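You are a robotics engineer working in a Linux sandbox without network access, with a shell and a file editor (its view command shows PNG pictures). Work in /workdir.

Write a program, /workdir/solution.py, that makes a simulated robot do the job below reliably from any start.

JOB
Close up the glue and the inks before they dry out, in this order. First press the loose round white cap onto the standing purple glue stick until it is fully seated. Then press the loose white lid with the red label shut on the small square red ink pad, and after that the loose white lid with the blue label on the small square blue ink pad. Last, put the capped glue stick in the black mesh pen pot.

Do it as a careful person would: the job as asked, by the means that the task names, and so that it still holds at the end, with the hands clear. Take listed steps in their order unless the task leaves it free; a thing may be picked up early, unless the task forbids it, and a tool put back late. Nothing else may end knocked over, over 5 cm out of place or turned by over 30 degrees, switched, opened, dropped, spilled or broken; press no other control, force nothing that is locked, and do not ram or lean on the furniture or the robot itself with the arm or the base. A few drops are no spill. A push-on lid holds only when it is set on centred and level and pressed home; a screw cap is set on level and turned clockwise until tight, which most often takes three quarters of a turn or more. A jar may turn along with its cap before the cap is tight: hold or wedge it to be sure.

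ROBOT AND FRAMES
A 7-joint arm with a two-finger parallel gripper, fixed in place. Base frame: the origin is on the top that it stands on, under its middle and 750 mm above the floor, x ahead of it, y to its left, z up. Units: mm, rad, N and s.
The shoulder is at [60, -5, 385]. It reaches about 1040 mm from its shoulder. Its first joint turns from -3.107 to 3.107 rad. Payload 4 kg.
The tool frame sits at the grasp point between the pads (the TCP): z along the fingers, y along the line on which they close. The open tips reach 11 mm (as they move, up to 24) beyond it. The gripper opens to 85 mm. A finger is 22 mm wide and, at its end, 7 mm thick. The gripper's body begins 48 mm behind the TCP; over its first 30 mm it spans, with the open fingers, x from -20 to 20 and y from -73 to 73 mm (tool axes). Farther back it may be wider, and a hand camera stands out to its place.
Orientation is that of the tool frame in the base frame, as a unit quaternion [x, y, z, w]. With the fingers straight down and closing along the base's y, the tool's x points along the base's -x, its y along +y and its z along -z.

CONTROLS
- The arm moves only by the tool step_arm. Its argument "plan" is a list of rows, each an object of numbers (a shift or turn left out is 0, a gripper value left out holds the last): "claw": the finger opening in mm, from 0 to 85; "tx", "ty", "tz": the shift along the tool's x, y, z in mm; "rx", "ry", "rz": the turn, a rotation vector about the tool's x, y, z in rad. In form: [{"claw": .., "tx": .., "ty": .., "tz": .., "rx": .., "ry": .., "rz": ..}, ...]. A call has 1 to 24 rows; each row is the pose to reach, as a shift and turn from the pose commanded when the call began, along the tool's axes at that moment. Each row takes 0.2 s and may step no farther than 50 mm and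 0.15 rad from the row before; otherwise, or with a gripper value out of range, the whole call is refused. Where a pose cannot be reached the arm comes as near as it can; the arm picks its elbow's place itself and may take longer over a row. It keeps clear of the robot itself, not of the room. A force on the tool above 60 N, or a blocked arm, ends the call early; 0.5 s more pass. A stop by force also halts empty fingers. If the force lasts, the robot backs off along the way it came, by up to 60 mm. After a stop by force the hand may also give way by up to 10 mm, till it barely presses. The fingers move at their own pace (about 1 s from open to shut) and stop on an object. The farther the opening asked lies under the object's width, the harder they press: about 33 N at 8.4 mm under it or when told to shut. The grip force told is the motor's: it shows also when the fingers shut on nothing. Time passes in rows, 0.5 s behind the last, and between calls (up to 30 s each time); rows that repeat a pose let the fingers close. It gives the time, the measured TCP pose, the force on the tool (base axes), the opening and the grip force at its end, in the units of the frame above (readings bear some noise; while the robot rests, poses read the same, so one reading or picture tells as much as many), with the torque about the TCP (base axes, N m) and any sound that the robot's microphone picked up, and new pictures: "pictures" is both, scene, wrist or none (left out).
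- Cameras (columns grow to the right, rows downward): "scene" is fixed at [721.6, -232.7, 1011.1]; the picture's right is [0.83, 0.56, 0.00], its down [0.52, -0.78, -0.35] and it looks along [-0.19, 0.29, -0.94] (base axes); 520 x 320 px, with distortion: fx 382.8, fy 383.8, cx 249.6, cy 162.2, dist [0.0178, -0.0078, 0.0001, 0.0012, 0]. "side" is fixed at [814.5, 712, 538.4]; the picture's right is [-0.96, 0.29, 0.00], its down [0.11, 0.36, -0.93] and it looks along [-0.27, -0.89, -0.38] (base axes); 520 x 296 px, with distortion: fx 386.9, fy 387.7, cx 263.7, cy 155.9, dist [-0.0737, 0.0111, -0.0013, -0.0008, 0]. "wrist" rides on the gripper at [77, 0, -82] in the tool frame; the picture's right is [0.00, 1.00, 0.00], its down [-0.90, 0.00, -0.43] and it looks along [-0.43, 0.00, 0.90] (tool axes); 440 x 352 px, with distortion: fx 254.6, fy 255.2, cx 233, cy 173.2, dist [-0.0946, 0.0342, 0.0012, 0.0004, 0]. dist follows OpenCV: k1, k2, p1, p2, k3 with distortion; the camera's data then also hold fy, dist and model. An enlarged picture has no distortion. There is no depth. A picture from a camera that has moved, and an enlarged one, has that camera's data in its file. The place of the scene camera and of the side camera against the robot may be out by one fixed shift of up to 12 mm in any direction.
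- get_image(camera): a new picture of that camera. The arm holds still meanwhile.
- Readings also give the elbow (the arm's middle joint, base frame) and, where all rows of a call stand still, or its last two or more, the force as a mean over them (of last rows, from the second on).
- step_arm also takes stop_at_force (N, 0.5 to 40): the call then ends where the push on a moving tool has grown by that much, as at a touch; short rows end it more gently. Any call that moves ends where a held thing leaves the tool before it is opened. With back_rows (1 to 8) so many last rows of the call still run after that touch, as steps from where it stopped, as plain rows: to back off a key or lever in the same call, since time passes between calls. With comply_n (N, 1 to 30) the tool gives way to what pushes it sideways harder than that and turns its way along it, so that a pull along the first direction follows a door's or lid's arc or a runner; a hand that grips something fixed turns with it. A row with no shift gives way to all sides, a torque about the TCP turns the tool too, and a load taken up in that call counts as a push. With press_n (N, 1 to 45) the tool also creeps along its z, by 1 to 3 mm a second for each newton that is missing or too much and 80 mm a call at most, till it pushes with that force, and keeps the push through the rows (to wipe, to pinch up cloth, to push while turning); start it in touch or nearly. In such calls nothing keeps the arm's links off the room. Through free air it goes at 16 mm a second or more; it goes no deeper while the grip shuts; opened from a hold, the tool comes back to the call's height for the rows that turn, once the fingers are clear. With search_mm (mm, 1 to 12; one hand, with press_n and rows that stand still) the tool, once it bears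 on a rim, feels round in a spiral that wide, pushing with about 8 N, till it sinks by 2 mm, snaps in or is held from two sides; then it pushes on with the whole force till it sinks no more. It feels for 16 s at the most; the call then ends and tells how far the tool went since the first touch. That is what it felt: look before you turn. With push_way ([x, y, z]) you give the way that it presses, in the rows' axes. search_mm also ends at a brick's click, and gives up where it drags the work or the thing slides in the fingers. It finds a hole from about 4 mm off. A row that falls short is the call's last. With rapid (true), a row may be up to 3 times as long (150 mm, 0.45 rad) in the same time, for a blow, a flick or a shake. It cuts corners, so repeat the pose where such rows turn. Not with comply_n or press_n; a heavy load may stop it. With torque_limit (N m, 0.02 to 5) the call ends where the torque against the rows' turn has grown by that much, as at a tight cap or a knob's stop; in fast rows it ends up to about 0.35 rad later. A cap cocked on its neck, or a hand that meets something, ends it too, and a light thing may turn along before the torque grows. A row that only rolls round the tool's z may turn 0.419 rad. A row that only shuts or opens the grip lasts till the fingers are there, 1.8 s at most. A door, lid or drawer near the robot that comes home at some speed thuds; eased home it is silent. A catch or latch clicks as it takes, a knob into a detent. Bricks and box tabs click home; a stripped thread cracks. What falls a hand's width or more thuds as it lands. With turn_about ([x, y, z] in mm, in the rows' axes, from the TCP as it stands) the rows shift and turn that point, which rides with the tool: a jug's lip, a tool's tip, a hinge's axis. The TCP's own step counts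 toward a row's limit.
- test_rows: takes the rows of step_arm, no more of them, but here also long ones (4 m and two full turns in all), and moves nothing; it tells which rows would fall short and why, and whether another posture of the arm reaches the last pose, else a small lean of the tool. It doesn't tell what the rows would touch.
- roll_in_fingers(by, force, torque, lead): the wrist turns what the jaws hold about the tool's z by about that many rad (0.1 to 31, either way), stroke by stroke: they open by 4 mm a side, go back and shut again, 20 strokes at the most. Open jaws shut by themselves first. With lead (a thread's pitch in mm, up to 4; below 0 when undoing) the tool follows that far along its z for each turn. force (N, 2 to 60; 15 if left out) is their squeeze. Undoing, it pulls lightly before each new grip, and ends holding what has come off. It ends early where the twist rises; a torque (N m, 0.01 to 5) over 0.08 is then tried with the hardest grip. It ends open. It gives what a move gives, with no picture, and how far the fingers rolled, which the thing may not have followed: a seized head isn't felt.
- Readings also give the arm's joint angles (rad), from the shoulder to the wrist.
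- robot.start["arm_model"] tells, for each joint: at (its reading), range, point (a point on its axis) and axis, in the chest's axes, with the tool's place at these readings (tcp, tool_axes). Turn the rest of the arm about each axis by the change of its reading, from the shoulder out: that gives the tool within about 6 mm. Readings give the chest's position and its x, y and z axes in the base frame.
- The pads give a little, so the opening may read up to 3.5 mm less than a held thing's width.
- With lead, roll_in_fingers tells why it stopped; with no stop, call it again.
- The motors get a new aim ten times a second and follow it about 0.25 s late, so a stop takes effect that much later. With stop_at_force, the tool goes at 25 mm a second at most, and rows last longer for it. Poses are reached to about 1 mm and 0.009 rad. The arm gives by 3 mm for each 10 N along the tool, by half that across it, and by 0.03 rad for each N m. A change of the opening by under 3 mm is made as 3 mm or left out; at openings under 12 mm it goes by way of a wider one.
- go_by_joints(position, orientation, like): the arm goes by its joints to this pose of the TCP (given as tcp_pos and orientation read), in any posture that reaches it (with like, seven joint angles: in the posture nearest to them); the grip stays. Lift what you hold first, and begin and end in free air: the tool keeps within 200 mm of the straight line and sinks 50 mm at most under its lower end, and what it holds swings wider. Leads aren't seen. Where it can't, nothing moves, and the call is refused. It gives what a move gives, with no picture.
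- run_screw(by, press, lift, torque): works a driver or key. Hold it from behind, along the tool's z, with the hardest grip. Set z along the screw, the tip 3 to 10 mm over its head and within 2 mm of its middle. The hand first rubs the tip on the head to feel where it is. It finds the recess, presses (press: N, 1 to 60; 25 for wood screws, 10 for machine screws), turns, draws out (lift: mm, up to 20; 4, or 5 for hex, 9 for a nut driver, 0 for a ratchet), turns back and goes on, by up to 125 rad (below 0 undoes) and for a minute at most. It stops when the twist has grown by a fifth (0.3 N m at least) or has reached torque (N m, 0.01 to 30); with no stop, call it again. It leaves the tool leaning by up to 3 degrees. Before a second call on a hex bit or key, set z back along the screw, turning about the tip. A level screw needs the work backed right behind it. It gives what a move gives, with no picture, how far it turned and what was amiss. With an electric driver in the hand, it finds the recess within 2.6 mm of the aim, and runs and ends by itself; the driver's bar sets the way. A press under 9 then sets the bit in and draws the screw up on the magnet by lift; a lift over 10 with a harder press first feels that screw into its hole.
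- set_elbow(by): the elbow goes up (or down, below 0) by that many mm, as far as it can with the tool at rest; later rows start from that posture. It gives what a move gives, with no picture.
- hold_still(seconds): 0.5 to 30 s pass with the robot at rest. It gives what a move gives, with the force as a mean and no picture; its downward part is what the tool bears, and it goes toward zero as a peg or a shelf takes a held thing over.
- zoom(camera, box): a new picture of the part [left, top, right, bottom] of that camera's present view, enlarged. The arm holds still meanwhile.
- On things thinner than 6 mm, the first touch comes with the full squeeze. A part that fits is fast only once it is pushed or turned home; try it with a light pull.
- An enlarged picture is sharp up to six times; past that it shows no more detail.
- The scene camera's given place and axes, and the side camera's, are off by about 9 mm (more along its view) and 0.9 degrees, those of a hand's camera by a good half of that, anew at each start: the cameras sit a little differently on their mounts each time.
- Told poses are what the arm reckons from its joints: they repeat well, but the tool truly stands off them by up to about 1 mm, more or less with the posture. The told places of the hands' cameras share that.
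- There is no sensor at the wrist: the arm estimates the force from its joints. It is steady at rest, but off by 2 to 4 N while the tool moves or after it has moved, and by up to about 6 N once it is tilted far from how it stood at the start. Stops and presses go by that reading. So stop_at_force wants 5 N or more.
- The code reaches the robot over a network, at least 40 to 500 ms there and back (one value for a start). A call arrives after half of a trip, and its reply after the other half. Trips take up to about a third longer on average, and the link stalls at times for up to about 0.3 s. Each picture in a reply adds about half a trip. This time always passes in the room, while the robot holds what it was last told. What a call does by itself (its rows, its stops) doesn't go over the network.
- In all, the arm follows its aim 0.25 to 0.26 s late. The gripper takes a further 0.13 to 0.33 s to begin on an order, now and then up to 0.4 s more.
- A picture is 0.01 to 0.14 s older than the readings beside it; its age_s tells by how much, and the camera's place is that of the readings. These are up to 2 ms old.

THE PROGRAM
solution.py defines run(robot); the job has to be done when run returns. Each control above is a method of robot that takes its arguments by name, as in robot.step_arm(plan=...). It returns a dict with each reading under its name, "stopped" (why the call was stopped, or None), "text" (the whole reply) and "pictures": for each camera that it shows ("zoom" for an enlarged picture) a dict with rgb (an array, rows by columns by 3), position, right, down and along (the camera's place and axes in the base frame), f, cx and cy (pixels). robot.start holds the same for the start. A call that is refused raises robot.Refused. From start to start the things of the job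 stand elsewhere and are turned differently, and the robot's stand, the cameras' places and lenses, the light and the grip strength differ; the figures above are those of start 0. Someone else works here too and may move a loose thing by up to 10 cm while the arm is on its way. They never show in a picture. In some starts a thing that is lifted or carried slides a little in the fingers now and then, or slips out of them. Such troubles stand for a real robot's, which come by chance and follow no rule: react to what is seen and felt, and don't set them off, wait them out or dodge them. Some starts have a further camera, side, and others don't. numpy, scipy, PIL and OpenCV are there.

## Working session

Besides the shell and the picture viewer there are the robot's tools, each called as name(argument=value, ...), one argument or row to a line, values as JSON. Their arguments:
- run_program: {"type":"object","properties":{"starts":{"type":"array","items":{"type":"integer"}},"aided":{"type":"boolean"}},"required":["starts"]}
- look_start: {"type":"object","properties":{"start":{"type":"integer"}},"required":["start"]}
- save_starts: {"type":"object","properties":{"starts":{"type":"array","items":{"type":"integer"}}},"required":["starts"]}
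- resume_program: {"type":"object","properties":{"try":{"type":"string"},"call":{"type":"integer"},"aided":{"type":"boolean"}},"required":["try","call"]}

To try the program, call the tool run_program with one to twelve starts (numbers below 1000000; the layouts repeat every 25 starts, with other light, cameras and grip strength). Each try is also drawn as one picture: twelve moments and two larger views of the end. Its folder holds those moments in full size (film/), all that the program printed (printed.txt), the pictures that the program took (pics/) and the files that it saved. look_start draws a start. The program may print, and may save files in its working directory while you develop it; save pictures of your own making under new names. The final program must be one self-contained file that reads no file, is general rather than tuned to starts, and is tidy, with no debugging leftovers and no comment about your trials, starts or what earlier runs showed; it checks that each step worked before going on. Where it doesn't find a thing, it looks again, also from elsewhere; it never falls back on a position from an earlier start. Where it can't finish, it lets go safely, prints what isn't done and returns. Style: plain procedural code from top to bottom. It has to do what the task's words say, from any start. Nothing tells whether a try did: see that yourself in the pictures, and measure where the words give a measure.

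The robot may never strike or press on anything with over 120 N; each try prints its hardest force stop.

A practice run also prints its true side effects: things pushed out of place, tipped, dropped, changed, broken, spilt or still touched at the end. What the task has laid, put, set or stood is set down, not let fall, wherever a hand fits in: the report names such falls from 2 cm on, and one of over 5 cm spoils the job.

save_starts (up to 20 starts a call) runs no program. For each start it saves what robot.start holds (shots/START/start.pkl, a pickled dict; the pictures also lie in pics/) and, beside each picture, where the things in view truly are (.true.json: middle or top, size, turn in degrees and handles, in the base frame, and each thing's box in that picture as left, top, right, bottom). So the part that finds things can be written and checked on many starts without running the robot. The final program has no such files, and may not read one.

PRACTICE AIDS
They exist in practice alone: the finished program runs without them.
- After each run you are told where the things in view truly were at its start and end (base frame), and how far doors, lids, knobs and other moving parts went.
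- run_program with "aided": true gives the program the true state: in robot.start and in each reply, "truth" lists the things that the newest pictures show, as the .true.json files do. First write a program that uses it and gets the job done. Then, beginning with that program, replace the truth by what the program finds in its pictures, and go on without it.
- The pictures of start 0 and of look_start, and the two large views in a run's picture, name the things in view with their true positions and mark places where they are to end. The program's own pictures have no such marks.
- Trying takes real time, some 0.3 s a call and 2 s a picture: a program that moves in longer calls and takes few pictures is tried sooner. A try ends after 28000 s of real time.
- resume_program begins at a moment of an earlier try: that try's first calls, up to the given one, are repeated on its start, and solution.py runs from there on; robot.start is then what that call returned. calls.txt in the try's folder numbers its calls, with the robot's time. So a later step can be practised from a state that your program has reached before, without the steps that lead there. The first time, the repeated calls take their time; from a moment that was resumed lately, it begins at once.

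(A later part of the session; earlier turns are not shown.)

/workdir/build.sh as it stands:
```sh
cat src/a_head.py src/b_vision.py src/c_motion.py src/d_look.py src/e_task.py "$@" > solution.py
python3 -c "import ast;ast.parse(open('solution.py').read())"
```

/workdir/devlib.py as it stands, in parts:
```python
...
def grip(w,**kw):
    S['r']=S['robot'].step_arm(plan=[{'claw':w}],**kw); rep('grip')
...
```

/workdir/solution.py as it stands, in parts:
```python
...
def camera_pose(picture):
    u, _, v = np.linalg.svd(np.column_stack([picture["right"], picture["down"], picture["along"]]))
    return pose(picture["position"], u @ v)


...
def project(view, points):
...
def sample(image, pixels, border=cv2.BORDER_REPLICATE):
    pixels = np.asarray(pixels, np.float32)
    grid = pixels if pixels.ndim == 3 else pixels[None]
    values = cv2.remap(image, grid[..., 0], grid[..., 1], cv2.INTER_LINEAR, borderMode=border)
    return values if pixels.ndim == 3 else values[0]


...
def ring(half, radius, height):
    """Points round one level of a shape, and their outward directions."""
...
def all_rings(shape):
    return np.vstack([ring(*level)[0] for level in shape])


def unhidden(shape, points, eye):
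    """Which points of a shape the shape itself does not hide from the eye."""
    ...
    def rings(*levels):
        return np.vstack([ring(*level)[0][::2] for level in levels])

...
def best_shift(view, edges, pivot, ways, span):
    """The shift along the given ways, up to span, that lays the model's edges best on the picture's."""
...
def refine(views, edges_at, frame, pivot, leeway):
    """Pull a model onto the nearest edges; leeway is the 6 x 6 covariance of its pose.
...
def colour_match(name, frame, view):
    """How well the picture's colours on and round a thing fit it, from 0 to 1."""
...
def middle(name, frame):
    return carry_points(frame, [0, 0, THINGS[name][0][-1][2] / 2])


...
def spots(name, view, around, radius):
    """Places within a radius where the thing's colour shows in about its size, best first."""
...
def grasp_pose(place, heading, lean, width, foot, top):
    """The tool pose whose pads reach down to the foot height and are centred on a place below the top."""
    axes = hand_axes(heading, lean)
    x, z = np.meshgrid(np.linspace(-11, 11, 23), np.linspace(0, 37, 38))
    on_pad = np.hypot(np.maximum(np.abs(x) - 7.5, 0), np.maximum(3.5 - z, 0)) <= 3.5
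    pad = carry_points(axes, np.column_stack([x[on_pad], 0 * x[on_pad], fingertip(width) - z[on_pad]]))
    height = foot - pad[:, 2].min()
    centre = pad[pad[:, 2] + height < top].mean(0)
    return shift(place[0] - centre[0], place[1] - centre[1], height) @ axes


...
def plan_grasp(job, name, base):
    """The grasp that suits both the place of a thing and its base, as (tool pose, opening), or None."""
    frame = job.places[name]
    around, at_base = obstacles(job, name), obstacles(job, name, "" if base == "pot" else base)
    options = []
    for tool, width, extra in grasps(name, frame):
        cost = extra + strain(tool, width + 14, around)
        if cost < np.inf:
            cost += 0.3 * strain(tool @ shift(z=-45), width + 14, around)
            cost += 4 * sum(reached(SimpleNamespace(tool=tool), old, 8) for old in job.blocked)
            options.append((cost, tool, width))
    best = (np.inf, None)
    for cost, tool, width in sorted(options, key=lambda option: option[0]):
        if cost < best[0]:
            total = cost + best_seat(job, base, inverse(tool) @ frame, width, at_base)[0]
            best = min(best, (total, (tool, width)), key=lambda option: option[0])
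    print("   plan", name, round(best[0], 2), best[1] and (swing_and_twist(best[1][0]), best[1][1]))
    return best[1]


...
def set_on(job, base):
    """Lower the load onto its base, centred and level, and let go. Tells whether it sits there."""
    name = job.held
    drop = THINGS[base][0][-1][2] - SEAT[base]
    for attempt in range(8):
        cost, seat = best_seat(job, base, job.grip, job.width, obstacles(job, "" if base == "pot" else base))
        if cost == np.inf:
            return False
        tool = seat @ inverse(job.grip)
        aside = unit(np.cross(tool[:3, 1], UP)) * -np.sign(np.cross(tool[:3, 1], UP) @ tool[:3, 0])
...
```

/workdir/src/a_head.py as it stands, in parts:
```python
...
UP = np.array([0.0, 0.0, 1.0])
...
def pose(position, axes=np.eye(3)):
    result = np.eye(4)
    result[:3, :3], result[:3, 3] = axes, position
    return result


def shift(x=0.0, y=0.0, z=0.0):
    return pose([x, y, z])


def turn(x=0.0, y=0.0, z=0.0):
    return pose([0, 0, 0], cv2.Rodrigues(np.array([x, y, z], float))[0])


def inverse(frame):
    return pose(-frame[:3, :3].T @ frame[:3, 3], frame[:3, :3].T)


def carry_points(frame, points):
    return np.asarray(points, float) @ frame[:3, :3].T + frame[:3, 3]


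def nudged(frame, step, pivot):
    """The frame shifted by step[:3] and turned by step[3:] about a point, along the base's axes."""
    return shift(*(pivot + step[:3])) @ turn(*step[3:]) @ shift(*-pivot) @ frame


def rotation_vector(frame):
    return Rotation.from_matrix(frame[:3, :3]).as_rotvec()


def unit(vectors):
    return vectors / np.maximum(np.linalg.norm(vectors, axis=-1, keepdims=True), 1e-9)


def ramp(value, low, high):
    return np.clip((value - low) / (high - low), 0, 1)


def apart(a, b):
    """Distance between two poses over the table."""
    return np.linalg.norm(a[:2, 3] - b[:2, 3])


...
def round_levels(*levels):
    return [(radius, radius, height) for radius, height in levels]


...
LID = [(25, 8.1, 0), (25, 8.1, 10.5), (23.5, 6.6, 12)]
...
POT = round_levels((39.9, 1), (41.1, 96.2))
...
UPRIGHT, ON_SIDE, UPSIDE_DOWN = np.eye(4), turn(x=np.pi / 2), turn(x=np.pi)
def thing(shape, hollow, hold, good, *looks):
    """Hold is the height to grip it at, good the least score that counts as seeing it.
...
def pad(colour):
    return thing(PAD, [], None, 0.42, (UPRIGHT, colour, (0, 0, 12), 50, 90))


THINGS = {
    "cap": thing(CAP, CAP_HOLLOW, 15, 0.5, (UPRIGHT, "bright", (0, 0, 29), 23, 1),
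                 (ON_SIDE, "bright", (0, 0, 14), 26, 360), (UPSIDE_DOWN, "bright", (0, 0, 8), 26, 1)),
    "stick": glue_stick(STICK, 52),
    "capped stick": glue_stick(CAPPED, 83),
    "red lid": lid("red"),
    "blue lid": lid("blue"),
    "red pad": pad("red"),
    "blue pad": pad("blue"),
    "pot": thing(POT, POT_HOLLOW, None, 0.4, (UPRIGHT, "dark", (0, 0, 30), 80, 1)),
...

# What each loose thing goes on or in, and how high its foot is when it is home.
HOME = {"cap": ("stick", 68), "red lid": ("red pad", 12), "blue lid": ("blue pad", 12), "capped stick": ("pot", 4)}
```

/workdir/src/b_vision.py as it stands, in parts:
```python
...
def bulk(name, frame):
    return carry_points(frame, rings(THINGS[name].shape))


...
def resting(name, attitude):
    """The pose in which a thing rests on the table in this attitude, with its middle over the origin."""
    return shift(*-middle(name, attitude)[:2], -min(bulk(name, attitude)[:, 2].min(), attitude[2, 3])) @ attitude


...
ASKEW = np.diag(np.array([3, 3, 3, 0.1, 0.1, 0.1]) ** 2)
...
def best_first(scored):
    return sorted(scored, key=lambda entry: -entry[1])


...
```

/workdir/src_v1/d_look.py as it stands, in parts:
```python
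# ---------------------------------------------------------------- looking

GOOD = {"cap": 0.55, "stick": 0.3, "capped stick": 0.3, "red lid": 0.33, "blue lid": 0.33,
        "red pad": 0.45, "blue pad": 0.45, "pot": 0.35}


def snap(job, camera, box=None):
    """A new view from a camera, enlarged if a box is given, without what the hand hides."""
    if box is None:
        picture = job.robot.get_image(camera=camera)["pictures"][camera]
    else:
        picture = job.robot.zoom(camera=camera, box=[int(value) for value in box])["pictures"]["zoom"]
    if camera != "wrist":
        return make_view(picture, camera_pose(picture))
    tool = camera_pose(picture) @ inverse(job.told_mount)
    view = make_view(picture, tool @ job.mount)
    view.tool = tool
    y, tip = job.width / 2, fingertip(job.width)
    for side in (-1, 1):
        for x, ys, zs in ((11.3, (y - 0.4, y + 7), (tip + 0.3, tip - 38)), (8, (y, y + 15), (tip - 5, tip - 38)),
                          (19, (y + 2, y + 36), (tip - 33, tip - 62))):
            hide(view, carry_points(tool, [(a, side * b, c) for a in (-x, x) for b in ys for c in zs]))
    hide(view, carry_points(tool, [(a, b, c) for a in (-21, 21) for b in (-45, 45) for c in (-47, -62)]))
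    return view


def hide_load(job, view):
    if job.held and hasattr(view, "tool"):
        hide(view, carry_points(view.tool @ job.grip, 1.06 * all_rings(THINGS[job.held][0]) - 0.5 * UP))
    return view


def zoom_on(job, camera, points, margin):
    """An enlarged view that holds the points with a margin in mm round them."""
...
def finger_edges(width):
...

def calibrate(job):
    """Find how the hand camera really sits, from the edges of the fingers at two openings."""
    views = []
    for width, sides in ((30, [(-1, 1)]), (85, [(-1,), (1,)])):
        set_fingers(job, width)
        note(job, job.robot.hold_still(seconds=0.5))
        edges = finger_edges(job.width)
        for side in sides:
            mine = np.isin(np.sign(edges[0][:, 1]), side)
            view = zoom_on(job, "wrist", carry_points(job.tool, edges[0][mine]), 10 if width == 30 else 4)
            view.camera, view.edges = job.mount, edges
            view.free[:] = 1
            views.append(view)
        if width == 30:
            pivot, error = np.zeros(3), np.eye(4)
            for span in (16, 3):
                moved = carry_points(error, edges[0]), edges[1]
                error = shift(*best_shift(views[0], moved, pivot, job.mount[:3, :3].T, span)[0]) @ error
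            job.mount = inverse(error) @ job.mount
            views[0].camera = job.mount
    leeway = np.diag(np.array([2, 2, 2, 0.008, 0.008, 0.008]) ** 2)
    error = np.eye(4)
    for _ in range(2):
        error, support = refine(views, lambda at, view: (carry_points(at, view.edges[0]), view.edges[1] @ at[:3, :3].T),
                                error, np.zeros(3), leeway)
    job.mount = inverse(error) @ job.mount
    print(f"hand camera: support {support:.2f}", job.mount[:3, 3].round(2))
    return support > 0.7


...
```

```bash
cd /workdir && cat > src/c_motion.py <<'EOF'
# ---------------------------------------------------------------- the arm and the room

SHOULDER = np.array([60.0, 0.0, 385.0])
UPPER_ARM, FOREARM, WRIST_TO_TCP = 420.8, 314.3, 309.5
BASE_PLATE = np.array([[-125.0, -160.0, 0.0], [135.0, 215.0, 105.0]])
COLUMNS = [(60, 0, 70), (-60, 160, 45)]
FINGERS_DOWN = turn(x=np.pi)
TRAVEL_HEIGHT, CARRY_HEIGHT = 122, 30


def bearing(point):
    return np.arctan2(point[1] - SHOULDER[1], point[0] - SHOULDER[0])


def hand_axes(heading, lean):
    """Fingers down with the camera toward the heading, then the fingers swung that way by the lean."""
    return turn(z=heading) @ FINGERS_DOWN @ turn(y=lean)


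def fingertip(width):
    """How far the tips reach beyond the TCP at this opening."""
    return np.sqrt(57.15 ** 2 - (width / 2 - 5.6) ** 2) - 32.85


def hand_balls(width):
    """Balls (x, y, z, radius) that cover the hand in the tool frame; the first twelve are the fingers."""
    y, tip = width / 2, fingertip(width)
    finger = [(x, y + out, tip - back, radius) for x in (-5.5, 5.5)
              for out, back, radius in ((4, 5.5, 5.5), (7, 14, 6.5), (7, 27, 7))]
    links = [(0, y + 12, tip - 48, 18), (0, y + 25, tip - 48, 13), (0, y / 2 + 38, -55, 16), (0, 56, -80, 17),
             (0, 15, -66, 21), (62, 25, -178, 30), (84, 30, -96, 26)]
    body = [(0, 0, -110, 42), (0, 0, -150, 43), (0, 0, -195, 47), (0, 0, -250, 50), (0, 0, -310, 58), (84, 0, -96, 30)]
    mirror = [1, -1, 1, 1]
    return np.vstack([finger, np.multiply(finger, mirror), links, np.multiply(links, mirror), body])


def skin(name):
    """Points all over the sides and the top of a thing."""
    shape, top = THINGS[name].shape, THINGS[name].height
    points = [ring(*max(shape)[:2], z)[0][::1 if shape is POT else 3] for z in np.linspace(0, top, int(top / 12) + 2)]
    return np.vstack(points + ([] if shape is POT else [[top * UP]]))


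def obstacles(job, *ignored):
    far_away = np.full((1, 3), 1e4)
    return np.vstack([far_away] + [carry_points(frame, skin(name))
                                   for name, frame in job.places.items() if name not in ignored])


def clearance(tool, width, points):
    """The least gap between the hand and the points, the robot's base, and the table behind the fingers."""
    balls = hand_balls(width)
    centres, radii = carry_points(tool, balls[:, :3]), balls[:, 3]
    gaps = [cdist(centres, points).min(1), np.linalg.norm(centres - np.clip(centres, *BASE_PLATE), axis=1)]
    gaps += [np.linalg.norm(centres[:, :2] - (x, y), axis=1) - radius for x, y, radius in COLUMNS]
    return min((np.min(gaps, axis=0) - radii).min(), (centres[12:, 2] - radii[12:]).min() - 8)


def rise_needed(job, tool, floor, points):
    """How far the hand and its load must rise to be above the floor height and above all that is near."""
    balls = hand_balls(min(job.width, 85))
    if job.held:
        balls = np.vstack([balls, np.pad(carry_points(job.grip, skin(job.held)), ((0, 0), (0, 1)))])
    centres, radii = carry_points(tool, balls[:, :3]), balls[:, 3]
    near = cdist(centres[:, :2], points[:, :2]) < radii[:, None] + 25
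    near_plate = np.linalg.norm((centres - np.clip(centres, *BASE_PLATE))[:, :2], axis=1) < radii + 20
    tops = np.maximum((near * points[:, 2]).max(1), near_plate * BASE_PLATE[1, 2])
    return (np.maximum(tops + 11, floor) - centres[:, 2] + radii).max()


def raised(job, tool):
    """The pose lifted until the hand and its load pass over everything on the table."""
    return shift(z=max(0.0, rise_needed(job, tool, TRAVEL_HEIGHT, obstacles(job)))) @ tool


def swing_and_twist(tool):
    """The hand's lean and its roll, counted from fingers down with the camera away from the robot."""
    relative = inverse(hand_axes(bearing(tool[:3, 3]), 0)) @ tool
    lean = np.arccos(np.clip(relative[2, 2], -1, 1))
    swing = unit(np.cross(UP, relative[:3, 2])) * lean
    rest = inverse(turn(*swing)) @ relative
    return swing, np.arctan2(rest[1, 0], rest[0, 0])


def posture(tool):
    """Joint angles for a tool pose, with the elbow up."""
    wrist = tool[:3, 3] - WRIST_TO_TCP * tool[:3, 2] - SHOULDER
    elbow = np.arccos(np.clip((wrist @ wrist - UPPER_ARM ** 2 - FOREARM ** 2) / (2 * UPPER_ARM * FOREARM), -1, 1))
    swing = np.arctan2(wrist[1], wrist[0])
    shoulder = (np.arctan2(np.hypot(*wrist[:2]), wrist[2])
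                - np.arctan2(FOREARM * np.sin(elbow), UPPER_ARM + FOREARM * np.cos(elbow)))
    hand = inverse(turn(z=swing) @ turn(y=shoulder + elbow)) @ tool @ turn(z=np.pi)
    side = 1 if hand[0, 2] > 0 else -1
    return np.array([swing, shoulder, 0.0, elbow, -np.arctan2(side * hand[1, 2], side * hand[0, 2]),
                     side * np.arccos(np.clip(hand[2, 2], -1, 1)), -np.arctan2(side * hand[2, 1], -side * hand[2, 0])])


def strain(tool, width, points):
    """How awkward a tool pose is; infinite where it is out of reach or would collide."""
    stretch = np.linalg.norm(tool[:3, 3] - WRIST_TO_TCP * tool[:3, 2] - SHOULDER)
    if not 252 < stretch < 730:
        return np.inf
    swing, twist = swing_and_twist(tool)
    joints = posture(tool)
    if abs(twist) > 2.9 or abs(joints[5]) > 1.95 or abs(joints[6]) > 2.95:
        return np.inf
    gap = clearance(tool, width, points)
    if gap < 2:
        return np.inf
    return (3 * np.linalg.norm(swing) + 0.4 * twist ** 2 + 4 * ramp(stretch, 700, 730) ** 2
            + 2 * ramp(stretch, 290, 252) + 8 * ramp(gap, 24, 2) ** 2)


def cheapest_first(options):
    return sorted((option for option in options if option[0] < np.inf), key=lambda option: option[0])


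# ---------------------------------------------------------------- moving

def note(job, reply):
    """Keep the readings of a reply, and notice when the load has left the fingers."""
    job.tool = pose(reply["tcp_pos"], Rotation.from_quat(reply["orientation"]).as_matrix())
    job.width = reply["grip_width"]
    job.force = np.array(reply["contact_force"], float)
    job.joints = reply["joint angles"]
    job.stopped = reply["stopped"]
    job.sounds += " ".join(row for row in reply["text"].splitlines() if row.startswith("heard"))
    if job.held and job.width < job.held_width - 5:
        print(f"The {job.held} has slipped out of the fingers.")
        frame = job.tool @ job.grip
        job.places[job.held] = shift(*middle(job.held, frame)[:2]) @ turn(z=yaw_of(frame))
        job.tumbled.add(job.held)
        job.held = None


def step(job, poses, claw=None, **options):
    """One call of rows through these poses, taken as steps from where the tool is."""
    plan = []
    for tool in poses:
        relative = inverse(job.tool) @ tool
        row = dict(zip(("tx", "ty", "tz", "rx", "ry", "rz"), np.r_[relative[:3, 3], rotation_vector(relative)].tolist()))
        plan.append(row if claw is None else {**row, "claw": float(claw)})
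    note(job, job.robot.step_arm(plan=plan, **options))


def set_fingers(job, width):
    note(job, job.robot.step_arm(plan=[{"claw": float(width)}]))


def route(start, goal, pace):
    """Poses in a line from start to goal, bent round the robot's column, with the wrist clear of its stops."""
    ends = [np.hstack([tool[:3, 3], *swing_and_twist(tool)]) for tool in (start, goal)]
    way = np.linspace(*ends, 60)
    reach = np.linalg.norm(way[:, :2] - SHOULDER[:2], axis=1, keepdims=True)
    way[:, :2] = SHOULDER[:2] + (way[:, :2] - SHOULDER[:2]) * np.maximum(1, min(320, *reach[[0, -1], 0]) / reach)
    change = np.diff(way, axis=0)
    turning = np.linalg.norm(change[:, 3:6], axis=1) + np.abs(change[:, 6]) + np.abs(np.diff(bearing(way.T)))
    rows = np.r_[0, np.cumsum(np.maximum(np.linalg.norm(change[:, :3], axis=1) / pace, turning / 0.135) + 1e-6)]
    marks = np.linspace(0, rows[-1], int(np.ceil(rows[-1])) + 1)[1:]
    return [shift(*at[:3]) @ hand_axes(bearing(at), 0) @ turn(*at[3:6]) @ turn(z=at[6])
            for at in np.column_stack([np.interp(marks, rows, column) for column in way.T])]


def alike(a, b, slack=4):
    miss = inverse(a) @ b
    return np.linalg.norm(miss[:3, 3]) < slack and np.linalg.norm(rotation_vector(miss)) < 0.04


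def move(job, goals, claw=None):
    """Through free air by way of the goals. Tells whether the last one was reached."""
    pace = 33 if job.held else 45
    for _ in range(8):
        poses, start, done = [], job.tool, 0
        for goal in goals:
            poses, start = poses + route(start, goal, pace), goal
            done += len(poses) <= 24
        step(job, poses[:24], claw)
        if job.stopped or len(poses) <= 24:
            break
        goals = goals[done:]
    return not job.stopped and alike(job.tool, goals[-1])


def feel_way(job, offset, pace=4):
    """Slowly in a straight line, stopping at a touch. Tells whether the end was reached untouched."""
    goal = shift(*offset) @ job.tool
    count = int(np.clip(np.linalg.norm(offset) / pace, 2, 24))
    step(job, [shift(*t * offset) @ job.tool for t in np.linspace(0, 1, count + 1)[1:]], stop_at_force=7)
    return not job.stopped and alike(job.tool, goal)


def low_route(job, goal):
    """Poses that carry the load just above the table, round tall things or else over them."""
    points, direct = obstacles(job), route(job.tool, goal, 20)
    halfway = direct[len(direct) // 2]
    on_table = np.array(job.spots + [frame[:2, 3] for frame in job.places.values()]) - halfway[:2, 3]
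    options = []
    for detour in [(0, 0)] + [110 * unit(way) for way in on_table if np.linalg.norm(way) > 110]:
        via = shift(*detour) @ halfway
        poses = [job.tool] + route(job.tool, via, 20) + route(via, goal, 20)
        needed = np.array([tool[2, 3] + rise_needed(job, tool, CARRY_HEIGHT, points) for tool in poses])
        needed[[0, -1]] = np.maximum(needed[[0, -1]], [job.tool[2, 3], goal[2, 3]])
        steps = np.abs(np.subtract.outer(*[np.arange(len(poses))] * 2))
        heights = (needed - 25 * np.maximum(steps - 1, 0)).max(1)
        options.append((heights.sum(), [shift(z=z - tool[2, 3]) @ tool for z, tool in zip(heights, poses)]))
    return cheapest_first(options)[0][1]


def travel(job, goal, claw=None):
    """Up, across and down to a pose. Tells whether it was reached."""
    if job.held and (move(job, low_route(job, goal) + [goal]) or job.stopped):
        return not job.stopped
    start, above = raised(job, job.tool), raised(job, goal)
    if not alike(job.tool, start) and not move(job, [start]) and job.stopped:
        return False
    if not move(job, [above], claw) or abs(job.joints[2]) > 1.3:
        if job.stopped or not go_by_joints(job, above):
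            return False
    return alike(job.tool, goal) or move(job, [goal])


def go_by_joints(job, goal):
    """To a high pose in the arm's plain posture. Tells whether it was reached."""
    move(job, [shift(z=50) @ raised(job, job.tool)])
    high = shift(z=50) @ goal
    try:
        note(job, job.robot.go_by_joints(position=high[:3, 3].tolist(), like=posture(high).tolist(),
                                         orientation=Rotation.from_matrix(high[:3, :3]).as_quat().tolist()))
    except job.robot.Refused:
        pass
    return move(job, [goal])


EOF
python3 - <<'EOF'
s=open('/workdir/src/a_head.py').read()
s=s.replace('''def unit(vectors):''','''def yaw_of(frame):
    return np.arctan2(frame[1, 0], frame[0, 0])


def is_upright(frame):
    return frame[2, 2] > 0.75


def unit(vectors):''')
s=s.replace('''# What each loose thing goes on or in, and how high its foot is when it is home.
HOME = {"cap": ("stick", 68), "red lid": ("red pad", 12), "blue lid": ("blue pad", 12), "capped stick": ("pot", 4)}
''','''# What each loose thing goes on or in; the height of its foot when it is home and just before
# it enters the fit; and how closely it has to be centred there.
HOME = {
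    "cap": SimpleNamespace(base="stick", seat=68, entry=84.5, slack=0.35),
    "red lid": SimpleNamespace(base="red pad", seat=12, entry=18.5, slack=0.5),
    "blue lid": SimpleNamespace(base="blue pad", seat=12, entry=18.5, slack=0.5),
    "capped stick": SimpleNamespace(base="pot", seat=4, entry=100, slack=3),
}
''')
open('/workdir/src/a_head.py','w').write(s)

old=open('/workdir/src_v1/d_look.py').read()
snap_=old[old.index('def snap('):old.index('def calibrate')].replace('1.06 * all_rings(THINGS[job.held][0]) - 0.5 * UP','1.06 * rings(THINGS[job.held].shape) - 0.5 * UP')
open('/workdir/src/d_look.py','w').write('''# ---------------------------------------------------------------- looking

LOOKOUTS = [shift(*SHOULDER[:2]) @ turn(z=way) @ shift(400, 0, 340) @ hand_axes(0, 0.7) for way in (-0.8, 0.8, 0, -1.5, 1.4)]
MOUNT_LEEWAY = np.diag(np.array([2, 2, 2, 0.008, 0.008, 0.008]) ** 2)


'''+snap_+'''def finger_view(job, sides, margin):
    """An enlarged view of one finger or both, in the tool frame."""
    edges = finger_edges(job.width)
    view = zoom_on(job, "wrist", carry_points(job.tool, edges[0][np.isin(np.sign(edges[0][:, 1]), sides)]), margin)
    view.camera, view.edges = job.mount, edges
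    view.free[:] = 1
    return view


def shifted_fingers(error, view):
    return carry_points(error, view.edges[0]), view.edges[1] @ error[:3, :3].T


def calibrate(job):
    """Find how the hand camera really sits, from the edges of the fingers. Tells whether they fit."""
    job.mount, tcp = job.told_mount, np.zeros(3)
    set_fingers(job, 30)
    note(job, job.robot.hold_still(seconds=0.5))
    both = finger_view(job, (-1, 1), 10)
    fits = []
    for depth in range(-21, 22, 3):
        error = shift(*depth * job.mount[:3, 2])
        error = shift(*best_shift(both, shifted_fingers(error, both), tcp, job.mount[:3, :2].T, 12)[0]) @ error
        fits.append(refine([both], shifted_fingers, error, tcp, MOUNT_LEEWAY))
    job.mount = both.camera = inverse(best_first(fits)[0][0]) @ job.mount
    set_fingers(job, 85)
    note(job, job.robot.hold_still(seconds=0.5))
    views = [both, finger_view(job, (-1,), 4), finger_view(job, (1,), 4)]
    error = np.eye(4)
    for _ in range(3):
        error, support = refine(views, shifted_fingers, error, tcp, MOUNT_LEEWAY)
    job.mount = inverse(error) @ job.mount
    return support


def seats(job, name):
    """The poses in which a thing is home on its base."""
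    base = job.places[HOME[name].base]
    count = 4 if THINGS[name].shape is LID else 24
    return [shift(*base[:3, 3]) @ turn(z=yaw_of(base) + 2 * np.pi * k / count) @ shift(z=HOME[name].seat) for k in range(count)]


def over_base(job, name, frame, distance):
    return name in HOME and HOME[name].base in job.places and apart(frame, job.places[HOME[name].base]) < distance


def measure(job, name, guess, camera="wrist"):
    """Fit a thing that rests near the guess in an enlarged picture. Gives its pose, or None."""
    tumbled, centre = name in job.tumbled, middle(name, guess)
    points = [bulk(name, guess)]
    perched = []
    if tumbled and over_base(job, name, guess, 45):
        heights = np.linspace(1, THINGS[HOME[name].base].height - HOME[name].seat, 4)
        perched = [shift(z=z) @ seat for seat in seats(job, name)[:4] for z in heights]
        points.append(bulk(name, perched[0]))
    view = hide_load(job, zoom_on(job, camera, np.vstack(points), 20 if tumbled else 12))
    fits = [fit(name, [nudged(guess, np.r_[0, 0, 0, 0, 0, yaw], centre) for yaw in (0, -0.14, 0.14)], view, 8)]
    if tumbled or fits[0][1] < 1.3 * THINGS[name].good:
        fits += recognise(name, view, centre, 40, tumbled)
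    if tumbled and name in job.places:
        fits.append(fit(name, [job.places[name]], view, 12))
    if perched:
        fits.append(fit(name, perched, view, 12, ASKEW))
    frame, score = best_first(fits)[0]
    return frame if score > THINGS[name].good else None


def measure_grip(job):
    """Find how the load sits in the fingers. Tells whether it is seen there."""
    view = zoom_on(job, "wrist", bulk(job.held, job.tool @ job.grip), 8)
    axes = view.tool[:3, :3]
    pinch = carry_points(view.tool, [0, 0, fingertip(job.width) - 8])
    spread = np.kron(np.eye(2), axes) @ np.diag([2, 0.3, 2, 0.004, 0.02, 0.008])
    for pitches in ([0, -4, 4, -9, 9, -15, 15], [-21, 21, -28, 28, -36, 36, -45, 45]):
        guesses = [nudged(view.tool @ job.grip, np.r_[0, 0, 0, axes[:, 1] * pitch], pinch) for pitch in np.radians(pitches)]
        frame, support = fit(job.held, guesses, view, 10, spread @ spread.T, axes.T[::2], by_colour=0)
        if support > 0.5:
            job.grip = inverse(view.tool) @ frame
            return True
    return False


def viewpoint(job, point):
    """A high tool pose from which the hand camera sees the point at a slant, or None."""
    sight, points = job.mount @ turn(x=0.15), obstacles(job)
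    options = []
    for heading in bearing(point) + np.radians([0, -40, 40, -80, 80]):
        for lean in np.radians(np.arange(-30, 70, 5)):
            axes = hand_axes(heading, lean)
            camera = axes @ sight
            tool = raised(job, shift(*(point - 290 * camera[:3, 2] - camera[:3, 3])) @ axes)
            options.append((strain(tool, 85, points) + 4 * ramp(np.hypot(*camera[:2, 2]), 0.33, 0.1), tool))
    options = cheapest_first(options)
    return options[0][1] if options else None


def look_at(job, point):
    tool = viewpoint(job, point)
    return tool is not None and travel(job, tool, None if job.held else 85)


def visit(job, name, guess):
    """Look for a thing round the guess with the hand camera, and note where the tall things near it are."""
    if not look_at(job, middle(name, guess)):
        return False
    view = hide_load(job, snap(job, "wrist"))
    for other in ("stick", "capped stick", "pot"):
        if other in job.places and other != name:
            for frame, score in recognise(other, view, job.places[other][:2, 3], 120)[:1]:
                if score > 1.3 * THINGS[other].good and apart(frame, job.places[other]) > 8:
                    job.places[other] = frame
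    found = recognise(name, view, guess[:2, 3], 240 if name in job.tumbled else 160, name in job.tumbled)
    for place in distinct([frame for frame, score in found[:4] if score > 0.7 * THINGS[name].good] + [guess]):
        frame = measure(job, name, place)
        if frame is not None:
            job.places[name] = frame
            return True
    return False


def distinct(frames):
    return [frame for k, frame in enumerate(frames) if all(apart(frame, other) > 20 for other in frames[:k])]


def sightings(job, names, camera):
    """For each name, the poses at which a camera's enlarged pictures show the thing, best first."""
    size = np.tile(job.lenses[camera].free.shape[::-1], 2)
    views = [hide_load(job, snap(job, camera, size * [x, y, x + 0.56, y + 0.56])) for x in (0, 0.44) for y in (0, 0.44)]
    seen = {}
    for name in names:
        found = best_first(entry for view in views for entry in recognise(name, view, SHOULDER, 1080, name in job.tumbled))
        guesses = distinct([frame for frame, score in found if score > 0.9 * THINGS[name].good])[:3]
        seen[name] = [frame for frame in (measure(job, name, guess, camera) for guess in guesses) if frame is not None]
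    return seen


def search(job, names):
    """Look for things with every camera and with the arm in several places. Tells whether all were found."""
    missing = list(names)
    for lookout in [None] + LOOKOUTS:
        for camera in job.lenses:
            if lookout is not None:
                travel(job, lookout, None if job.held else 85)
            for name, frames in sightings(job, missing, camera).items():
                if any(visit(job, name, frame) for frame in frames):
                    missing.remove(name)
            if not missing:
                return True
    return False


def locate(job, name):
    """Find a thing's exact pose: where it was last seen, then anywhere, then also fallen over."""
    if name in job.places and visit(job, name, job.places[name]):
        return True
    if name not in job.tumbled and len(THINGS[name].looks) > 1:
        job.tumbled.add(name)
        return locate(job, name)
    return search(job, [name])


''')
EOF
cat > src/e_task.py <<'EOF'
# ---------------------------------------------------------------- planning grasps

LEANS = np.radians(np.arange(-25, 66, 5))


def pad_points(width):
    """Points over a finger's pad, in the tool frame and midway between the fingers."""
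    x, z = np.meshgrid(np.linspace(-11, 11, 23), np.linspace(0, 37, 38))
    on_pad = np.hypot(np.maximum(np.abs(x) - 7.5, 0), np.maximum(3.5 - z, 0)) <= 3.5
    return np.column_stack([x[on_pad], 0 * x[on_pad], fingertip(width) - z[on_pad]])


def grasp_pose(place, heading, lean, width, foot, top):
    """The tool pose whose pads reach down to the foot height and are centred on a place below the top."""
    axes = hand_axes(heading, lean)
    points = carry_points(axes, pad_points(width))
    height = foot - points[:, 2].min()
    centre = points[points[:, 2] + height < top].mean(0)
    return shift(place[0] - centre[0], place[1] - centre[1], height) @ axes


def grasp_cost(job, tool, width, points):
    cost = strain(tool, width + 14, points)
    if cost < np.inf:
        cost += 0.3 * strain(tool @ shift(z=-45), width + 14, points)
    return cost + 4 * sum(alike(tool, failed, 8) for failed in job.failed)


def upright_grasps(job, name):
    """Ways to hold an upright thing above its foot, as (cost, tool pose, opening), best first."""
    frame, kind = job.places[name], THINGS[name]
    points = obstacles(job, name, HOME[name].base if over_base(job, name, frame, 25) else None)
    if kind.shape is LID:
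        foot, top = 2, 10.5
        ways = [(yaw_of(frame) + k * np.pi / 4, *((64, 5) if k % 2 else (50, 0))) for k in range(8)]
    else:
        foot, top = kind.hold - 7.5, kind.height - 1
        ways = [(bearing(frame[:3, 3]) + k * np.pi / 12, 25, 0) for k in range(-9, 10)]
    options = []
    for heading, width, extra in ways:
        for lean in LEANS:
            tool = grasp_pose(frame[:3, 3], heading, lean, width, frame[2, 3] + foot, frame[2, 3] + top)
            options.append((extra + grasp_cost(job, tool, width, points), tool, width))
    return cheapest_first(options)


def seat_options(job, name, grip, width):
    """The seats that can be reached with this grip, as (cost, seat), best first."""
    base = HOME[name].base
    points = obstacles(job, name, None if base == "pot" else base)
    rise = THINGS[base].height - HOME[name].seat + 15
    options = []
    for seat in seats(job, name):
        tool = seat @ inverse(grip)
        cost = strain(tool, width + 10, points)
        options.append((cost + 0.3 * strain(shift(z=rise) @ tool, width, points) if cost < np.inf else cost, seat))
    return cheapest_first(options)


def plan_grasp(job, name):
    """The grasp that suits both the place of a thing and its base, as (tool pose, opening), or None."""
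    best, plan = np.inf, None
    for cost, tool, width in upright_grasps(job, name):
        if cost < best:
            for seat_cost, _ in seat_options(job, name, inverse(tool) @ job.places[name], width)[:1]:
                if cost + seat_cost < best:
                    best, plan = cost + seat_cost, (tool, width)
    return plan


def turning_grasps(job, name, frame):
    """Ways to hold a fallen thing and give it a quarter turn toward upright, as (cost, tool pose, new attitude)."""
    kind, points = THINGS[name], obstacles(job, name)
    if abs(frame[2, 2]) < 0.7:
        headings = np.arctan2(frame[1, 2], frame[0, 2]) + np.radians([0, 180])
    else:
        headings = yaw_of(frame) + np.radians(np.arange(0, 360, 90 if kind.shape is LID else 30))
    options = []
    for heading in headings:
        for lean, swing in np.radians([(-25, 90), (-35, 90), (55, -90), (65, -90)]):
            axes = hand_axes(heading, lean)
            quarter = hand_axes(heading, lean + swing) @ inverse(axes)
            landed = resting(name, quarter @ frame)
            if landed[2, 2] < frame[2, 2] + 0.5:
                continue
            tool = shift(*carry_points(frame, kind.hold * UP)) @ axes @ shift(z=8 - fingertip(kind.width))
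            for rest, upward in ((frame, UP), (landed, quarter[2, :3])):
                lowest = carry_points(rest @ inverse(frame) @ tool, pad_points(kind.width))[:, 2].min()
                tool = shift(*max(0, 2.5 - lowest) * upward) @ tool
            options.append((grasp_cost(job, tool, kind.width, points), tool, landed))
    return cheapest_first(options)


def landings(job, name, attitude, grip, near):
    """Free places to set a thing down in this attitude, as (cost, pose), best first."""
    points, rest, width = obstacles(job, name), resting(name, attitude), THINGS[name].width
    options = []
    for spot in job.spots + [near]:
        if cdist([spot], points[:, :2]).min() > width / 2 + 22:
            for yaw in np.radians(np.arange(0, 360, 30)):
                frame = shift(*spot) @ turn(z=yaw) @ rest
                options.append((strain(frame @ inverse(grip), width + 10, points) + np.linalg.norm(spot - near) / 200, frame))
    return cheapest_first(options)


# ---------------------------------------------------------------- taking and setting down

def back_off(job, distance=45, claw=None):
    move(job, [job.tool @ shift(z=-distance)], claw)


def take(job, name, tool, width):
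    """Pick a thing up with this grasp. Tells whether it is in the hand."""
    planned = job.places[name]
    if not travel(job, tool @ shift(z=-45), width + 14):
        job.failed.append(tool)
        return False
    frame = measure(job, name, planned)
    if frame is None or apart(frame, planned) > 12 or np.linalg.norm(rotation_vector(inverse(planned) @ frame)) > 0.2:
        return False
    job.places[name] = frame
    tool = shift(*middle(name, frame) - middle(name, planned)) @ tool
    reached = move(job, [tool @ shift(z=-36)]) and feel_way(job, tool[:3, 3] - job.tool[:3, 3])
    if reached:
        set_fingers(job, width - 9)
    if not reached or abs(job.width - width) > 4:
        job.failed.append(tool)
        set_fingers(job, width + 14)
        back_off(job)
        return False
    if bulk(name, frame)[:, 2].min() < 5:
        job.spots.append(middle(name, frame)[:2])
    job.grip = inverse(job.tool) @ job.places.pop(name)
    job.grip[1, 3] = 0
    job.held, job.held_width = name, job.width
    return True


def lower(job, distance, pace=4):
    """Down until the load bears on something, and take the push off it again."""
    aim = job.tool[2, 3] - distance
    feel_way(job, -distance * UP, pace)
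    if not job.stopped and job.tool[2, 3] > aim + 2:
        step(job, [shift(z=job.tool[2, 3] - aim - 2) @ job.tool])


def let_go(job):
    if job.held:
        job.places[job.held] = job.tool @ job.grip
        job.held = None
        set_fingers(job, job.held_width + 10)
        back_off(job)


def put_down(job, frame):
    """Set the load on the table in this pose, or, failing that, straight down."""
    name = job.held
    if frame is not None and travel(job, shift(z=16) @ frame @ inverse(job.grip)) and job.held and measure_grip(job):
        move(job, [shift(z=8) @ frame @ inverse(job.grip)])
    if job.held:
        lower(job, bulk(name, job.tool @ job.grip)[:, 2].min() + 6)
        let_go(job)
    job.tumbled.add(name)


def set_aside(job):
    """Put the load down on a free part of the table, upright if the grip allows it."""
    if job.held:
        frame = job.tool @ job.grip
        options = (landings(job, job.held, UPRIGHT, job.grip, job.spots[-1])
                   or landings(job, job.held, frame, job.grip, job.spots[-1]))
        put_down(job, options[0][1] if options else None)


def turn_over(job, name):
    """Give a fallen thing a quarter turn toward upright. Tells whether there is a way to."""
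    frame = job.places[name]
    options = [(cost + landing_cost, tool, landing) for cost, tool, landed in turning_grasps(job, name, frame)[:12]
               for landing_cost, landing in landings(job, name, landed, inverse(tool) @ frame, middle(name, frame)[:2])]
    for _, tool, landing in cheapest_first(options):
        if is_upright(landing) or turning_grasps(job, name, landing):
            if take(job, name, tool, THINGS[name].width):
                put_down(job, landing)
            return True
    return False


def line_up(job, goal, slack):
    """Bring the tool right onto the goal; the joints stick on small steps, so come down on it afresh."""
    for attempt in range(7):
        miss = goal[:3, 3] - job.tool[:3, 3]
        if job.stopped or np.hypot(*miss[:2]) < slack * (1 + 0.1 * attempt):
            return
        aim = shift(*miss * (1 if attempt == 0 else 0.7)) @ job.tool
        above = shift(z=7) @ aim
        step(job, [shift(z=6) @ job.tool, shift(*2 * unit(np.r_[-miss[:2], 0])) @ above, above, shift(z=3.5) @ aim, aim, aim])


def aim_at_base(job):
    """Carry the load to just over its base and measure both. Gives the tool pose that seats it, or None."""
    name = job.held
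    base, above = THINGS[HOME[name].base], THINGS[HOME[name].base].height - HOME[name].seat
    options = seat_options(job, name, job.grip, job.width)
    if not options:
        return None
    seat = options[0][1]
    tool = seat @ inverse(job.grip)
    backward = -unit(tool[:3, 0] * [1, 1, 0]) * (base.width * (0.6 + 0.65 * np.hypot(*tool[:2, 2])) + 8)
    if not (travel(job, shift(*backward + (above + 14) * UP) @ tool) and job.held):
        return None
    frame = measure(job, HOME[name].base, job.places[HOME[name].base])
    if frame is None or not is_upright(frame):
        return None
    job.places[HOME[name].base] = frame
    seat = min(seats(job, name), key=lambda other: np.linalg.norm(other[:3, :3] - seat[:3, :3]))
    for _ in range(3):
        tool = seat @ inverse(job.grip)
        move(job, [shift(z=above + 14) @ tool, shift(z=above + 7) @ tool])
        if not (job.held and measure_grip(job)):
            return None
        if alike(tool, seat @ inverse(job.grip)):
            return seat @ inverse(job.grip)
        if strain(seat @ inverse(job.grip), job.width, obstacles(job, HOME[name].base)) == np.inf:
            return None
    return None


def set_on_base(job):
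    """Lower the load onto its base, centred and level, and let go. Tells whether it sits there."""
    name, home = job.held, HOME[job.held]
    above, entry = THINGS[home.base].height - home.seat, home.entry - home.seat
    lost = 0
    for attempt in range(10):
        goal = aim_at_base(job)
        if goal is None:
            lost += 1
            if lost < 3 and job.held and locate(job, home.base) and job.held and is_upright(job.places[home.base]):
                continue
            break
        if attempt > 2:
            goal = shift(*0.7 * turn(z=2.4 * attempt)[:3, 0]) @ goal
        job.sounds = ""
        move(job, [shift(z=above + 7) @ goal, shift(z=entry + 3.5) @ goal, shift(z=entry) @ goal])
        line_up(job, shift(z=entry) @ goal, home.slack)
        if job.held:
            lower(job, entry + 5, 1.5)
        if not job.held:
            break
        if job.tool[2, 3] - goal[2, 3] < (4 if home.base == "pot" else 2.6):
            let_go(job)
            return True
        move(job, [shift(z=goal[2, 3] + above + 14 - job.tool[2, 3]) @ job.tool])
        if not job.held:
            break
    set_aside(job)
    return False


def carry_home(job, name):
    plan = plan_grasp(job, name)
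    return plan is not None and take(job, name, *plan) and set_on_base(job)


# ---------------------------------------------------------------- the job

def snapped(job):
    return job.sounds.rfind("snap") > job.sounds.rfind("pop")


def press_home(job, name):
    """Press on the middle of a cap or lid with the shut fingers. Tells whether it snapped home."""
    frame = measure(job, name, job.places[name])
    if frame is None or not over_base(job, name, frame, 6):
        return False
    job.places[name] = frame
    top = carry_points(frame, THINGS[name].height * UP)
    points = obstacles(job, name, HOME[name].base)
    tools = [grasp_pose(top, bearing(top) + heading, lean, 0, top[2], top[2] + 0.6)
             for heading in np.radians(np.arange(-90, 91, 15)) for lean in LEANS]
    options = cheapest_first((strain(tool, 0, points) + 0.3 * strain(shift(z=30) @ tool, 0, points), tool) for tool in tools)
    if not options or not travel(job, shift(z=10) @ options[0][1], 0):
        return False
    line_up(job, shift(z=10) @ options[0][1], 1.0)
    feel_way(job, -15 * UP)
    touch = job.tool.copy()
    for force in range(10, 46, 5):
        done = snapped(job)
        drift = np.r_[job.tool[:2, 3] - touch[:2, 3], 0]
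        step(job, [shift(*-drift) @ job.tool] * 3, press_n=force, push_way=(-job.tool[2, :3]).tolist())
        if done and force >= 30 or job.stopped:
            break
    release(job, touch)
    back_off(job, 35, 60)
    return snapped(job)


def release(job, touch):
    for _ in range(8):
        step(job, [shift(z=z) @ job.tool for z in (6, 12)])
        if job.tool[2, 3] > touch[2, 3] + 6:
            break


def stand_up(job, name):
    """Find a thing, and stand it up if it has fallen over. Tells whether it stands."""
    for _ in range(7):
        if not locate(job, name):
            return False
        if is_upright(job.places[name]):
            return True
        if not turn_over(job, name):
            return False
    return False


def close(job, name):
    """Set a cap or lid on its base and press it home. Tells whether it holds."""
    home, pressed = HOME[name], False
    job.sounds = ""
    for _ in range(7):
        covered = name in job.tumbled and over_base(job, name, job.places[name], 35)
        if not ((covered or stand_up(job, home.base)) and stand_up(job, name)):
            return False
        frame = job.places[name]
        in_place = over_base(job, name, frame, 3) and abs(frame[2, 3] - home.seat) < 4
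        pressed = (in_place and not pressed) or carry_home(job, name)
        if pressed:
            if press_home(job, name):
                return True
            job.tumbled.add(name)
    return False


def stick_in_pot(job):
    """Look whether the stick's purple hides part of the pot's floor."""
    pot = job.places["pot"]
    if not look_at(job, middle("pot", pot)):
        return False
    view = zoom_on(job, "wrist", bulk("pot", pot), 5)
    floor = rings(round_levels(*[(radius, 4.3) for radius in range(4, 38, 4)]))
    floor = floor[unhidden("pot", floor, carry_points(inverse(pot), view.camera[:3, 3]))]
    return len(floor) > 0 and sample(view.colours["purple"], project(view, carry_points(pot, floor))).mean() > 0.04


def stow_stick(job):
    """Stand the capped stick in the pot. Tells whether it is there."""
    for _ in range(6):
        if not (locate(job, "pot") and stand_up(job, "capped stick")):
            return False
        carry_home(job, "capped stick")
        if stick_in_pot(job):
            return True
    return False


def get_ready(job):
    """Turn the camera outward, calibrate it, and find where the things are."""
    step(job, [job.tool @ turn(z=job.joints[6] * t) for t in np.linspace(0, 1, 11)[1:]])
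    mounts = [(None, calibrate(job), job.mount)]
    for lookout in LOOKOUTS[:3]:
        if mounts[-1][1] < 0.88 and travel(job, lookout):
            mounts.append((None, calibrate(job), job.mount))
    job.mount = best_first(mounts)[0][2]
    search(job, ["pot", "stick", "blue pad", "blue lid", "red pad", "red lid", "cap"])


def run(robot):
    pictures = robot.start["pictures"]
    job = SimpleNamespace(robot=robot, places={}, spots=[], failed=[], tumbled=set(), held=None, sounds="")
    note(job, robot.start)
    job.lenses = {camera: make_view(pictures[camera], camera_pose(pictures[camera]))
                  for camera in ("scene", "side", "wrist") if camera in pictures}
    job.mount = job.told_mount = inverse(job.tool) @ camera_pose(pictures["wrist"])

    to_do = ["cap the glue stick", "shut the red ink pad", "shut the blue ink pad", "put the glue stick in the pot"]
    get_ready(job)
    for name in ("cap", "red lid", "blue lid"):
        if not close(job, name):
            break
        to_do.pop(0)
        if name == "cap":
            job.places["capped stick"] = shift(*job.places.pop("cap")[:2, 3])
            del job.places["stick"]
    else:
        if stow_stick(job):
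            to_do.pop(0)
    set_aside(job)
    move(job, [raised(job, job.tool)])
    print("Not done: " + "; ".join(to_do) + "." if to_do else "The job is done.")
EOF
cat > src/z_debug.py <<'EOF'


# ---- development recorder
import pickle, time as _time
np.set_printoptions(suppress=True, linewidth=200, precision=2)
LOG, OUT, DEPTH, LEVEL = [], [], [0], [0]
def say(*a): OUT.append("  " * LEVEL[0] + " ".join(str(x) for x in a))
def fr(f): return "None" if f is None else f"{f[:3, 3].round(1)} up{f[2, 2]:.2f} yaw{np.degrees(yaw_of(f)):.0f}"
def lean_of(t):
    s, w = swing_and_twist(t); return f"swing{np.degrees(s[:2]).round()} twist{np.degrees(w):.0f}"
_make_view, _fit, _run, _recognise, _step, _note = make_view, fit, run, recognise, step, note

def make_view(picture, camera):
    view = _make_view(picture, camera)
    view.picture = picture
    return view

def _pack(view):
    if not hasattr(view, "packed"):
        p = dict(view.picture); p["rgb"] = cv2.imencode(".png", np.asarray(p["rgb"], np.uint8))[1]
        view.packed = dict(picture=p, camera=view.camera.copy(), free=np.packbits(view.free > 0.5), shape=view.free.shape, tool=getattr(view, "tool", None))
    return view.packed

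def fit(name, guesses, view, *a, **k):
    r = _fit(name, guesses, view, *a, **k)
    if not DEPTH[0]:
        LOG.append(dict(kind="fit", name=name, guesses=guesses, view=_pack(view), args=a, kw=k, result=r))
        say(f"#{len(LOG) - 1} fit {name} {'W' if hasattr(view, 'tool') else 'F'} {r[1]:.2f} c{colour_match(name, r[0], view):.2f} {fr(r[0])}")
    return r

def recognise(name, view, *a, **k):
    DEPTH[0] += 1
    r = _recognise(name, view, *a, **k)
    DEPTH[0] -= 1
    LOG.append(dict(kind="rec", name=name, view=_pack(view), args=a, kw=k, result=r))
    if a[1] < 1000 and a[1] != 120: say(f"#{len(LOG) - 1} rec {name}", *[f"| {s:.2f} {fr(f)}" for f, s in r[:2]])
    return r

def step(job, poses, claw=None, **options):
    _step(job, poses, claw, **options)
    if options or job.stopped:
        say("step", {k: v for k, v in options.items() if k != "push_way"}, job.tool[:3, 3], "F", job.force, job.sounds, (job.stopped or "")[:100])

def _wrap(fname, before=None, after=None):
    f = globals()[fname]
    def g(job, *a, **k):
        say(fname, before(job, *a) if before else " ".join(x for x in a if isinstance(x, str)))
        LEVEL[0] += 1
        try: r = f(job, *a, **k)
        finally: LEVEL[0] -= 1
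        if after: say(" ->", fname, after(job, r, *a))
        return r
    globals()[fname] = g

for _n in ("visit", "search", "stick_in_pot", "close", "stow_stick", "press_home", "turn_over", "set_on_base"):
    _wrap(_n, after=lambda job, r, *a: r)
_wrap("set_aside"); _wrap("let_go"); _wrap("go_by_joints", lambda job, g: f"{job.joints} {fr(job.tool)} {fr(g)}", lambda job, r, *a: r)
_wrap("calibrate", after=lambda job, r: f"{r:.2f} {job.mount[:3, 3]}")
_wrap("take", lambda job, n, t, w: f"{n} {fr(t)} {lean_of(t)} w{w}", lambda job, r, *a: f"{r} {job.width}")
_wrap("put_down", lambda job, f: fr(f) + (" " + lean_of(f @ inverse(job.grip)) if f is not None else ""))
_wrap("line_up", lambda job, g, s: (job.tool[:3, 3] - g[:3, 3]), lambda job, r, g, s: job.tool[:3, 3] - g[:3, 3])
_wrap("aim_at_base", after=lambda job, r: fr(r) + (" " + lean_of(r) if r is not None else ""))
_mg = measure_grip
def measure_grip(job):
    g = job.grip; r = _mg(job); c = job.grip @ inverse(g)
    say("grip", r, job.grip[:3, 3] - g[:3, 3], np.degrees(rotation_vector(c)).round(1), job.width)
    return r

def run(robot):
    try:
        _run(robot)
    finally:
        pickle.dump(LOG, open("log.pkl", "wb"))
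        open("out.txt", "w").write("\n".join(OUT) + "\n")
EOF
sh build.sh src/z_debug.py && python3 -c "
import solution" && python3 -m pyflakes solution.py 2>/dev/null | head
```

```text
(no output)
```

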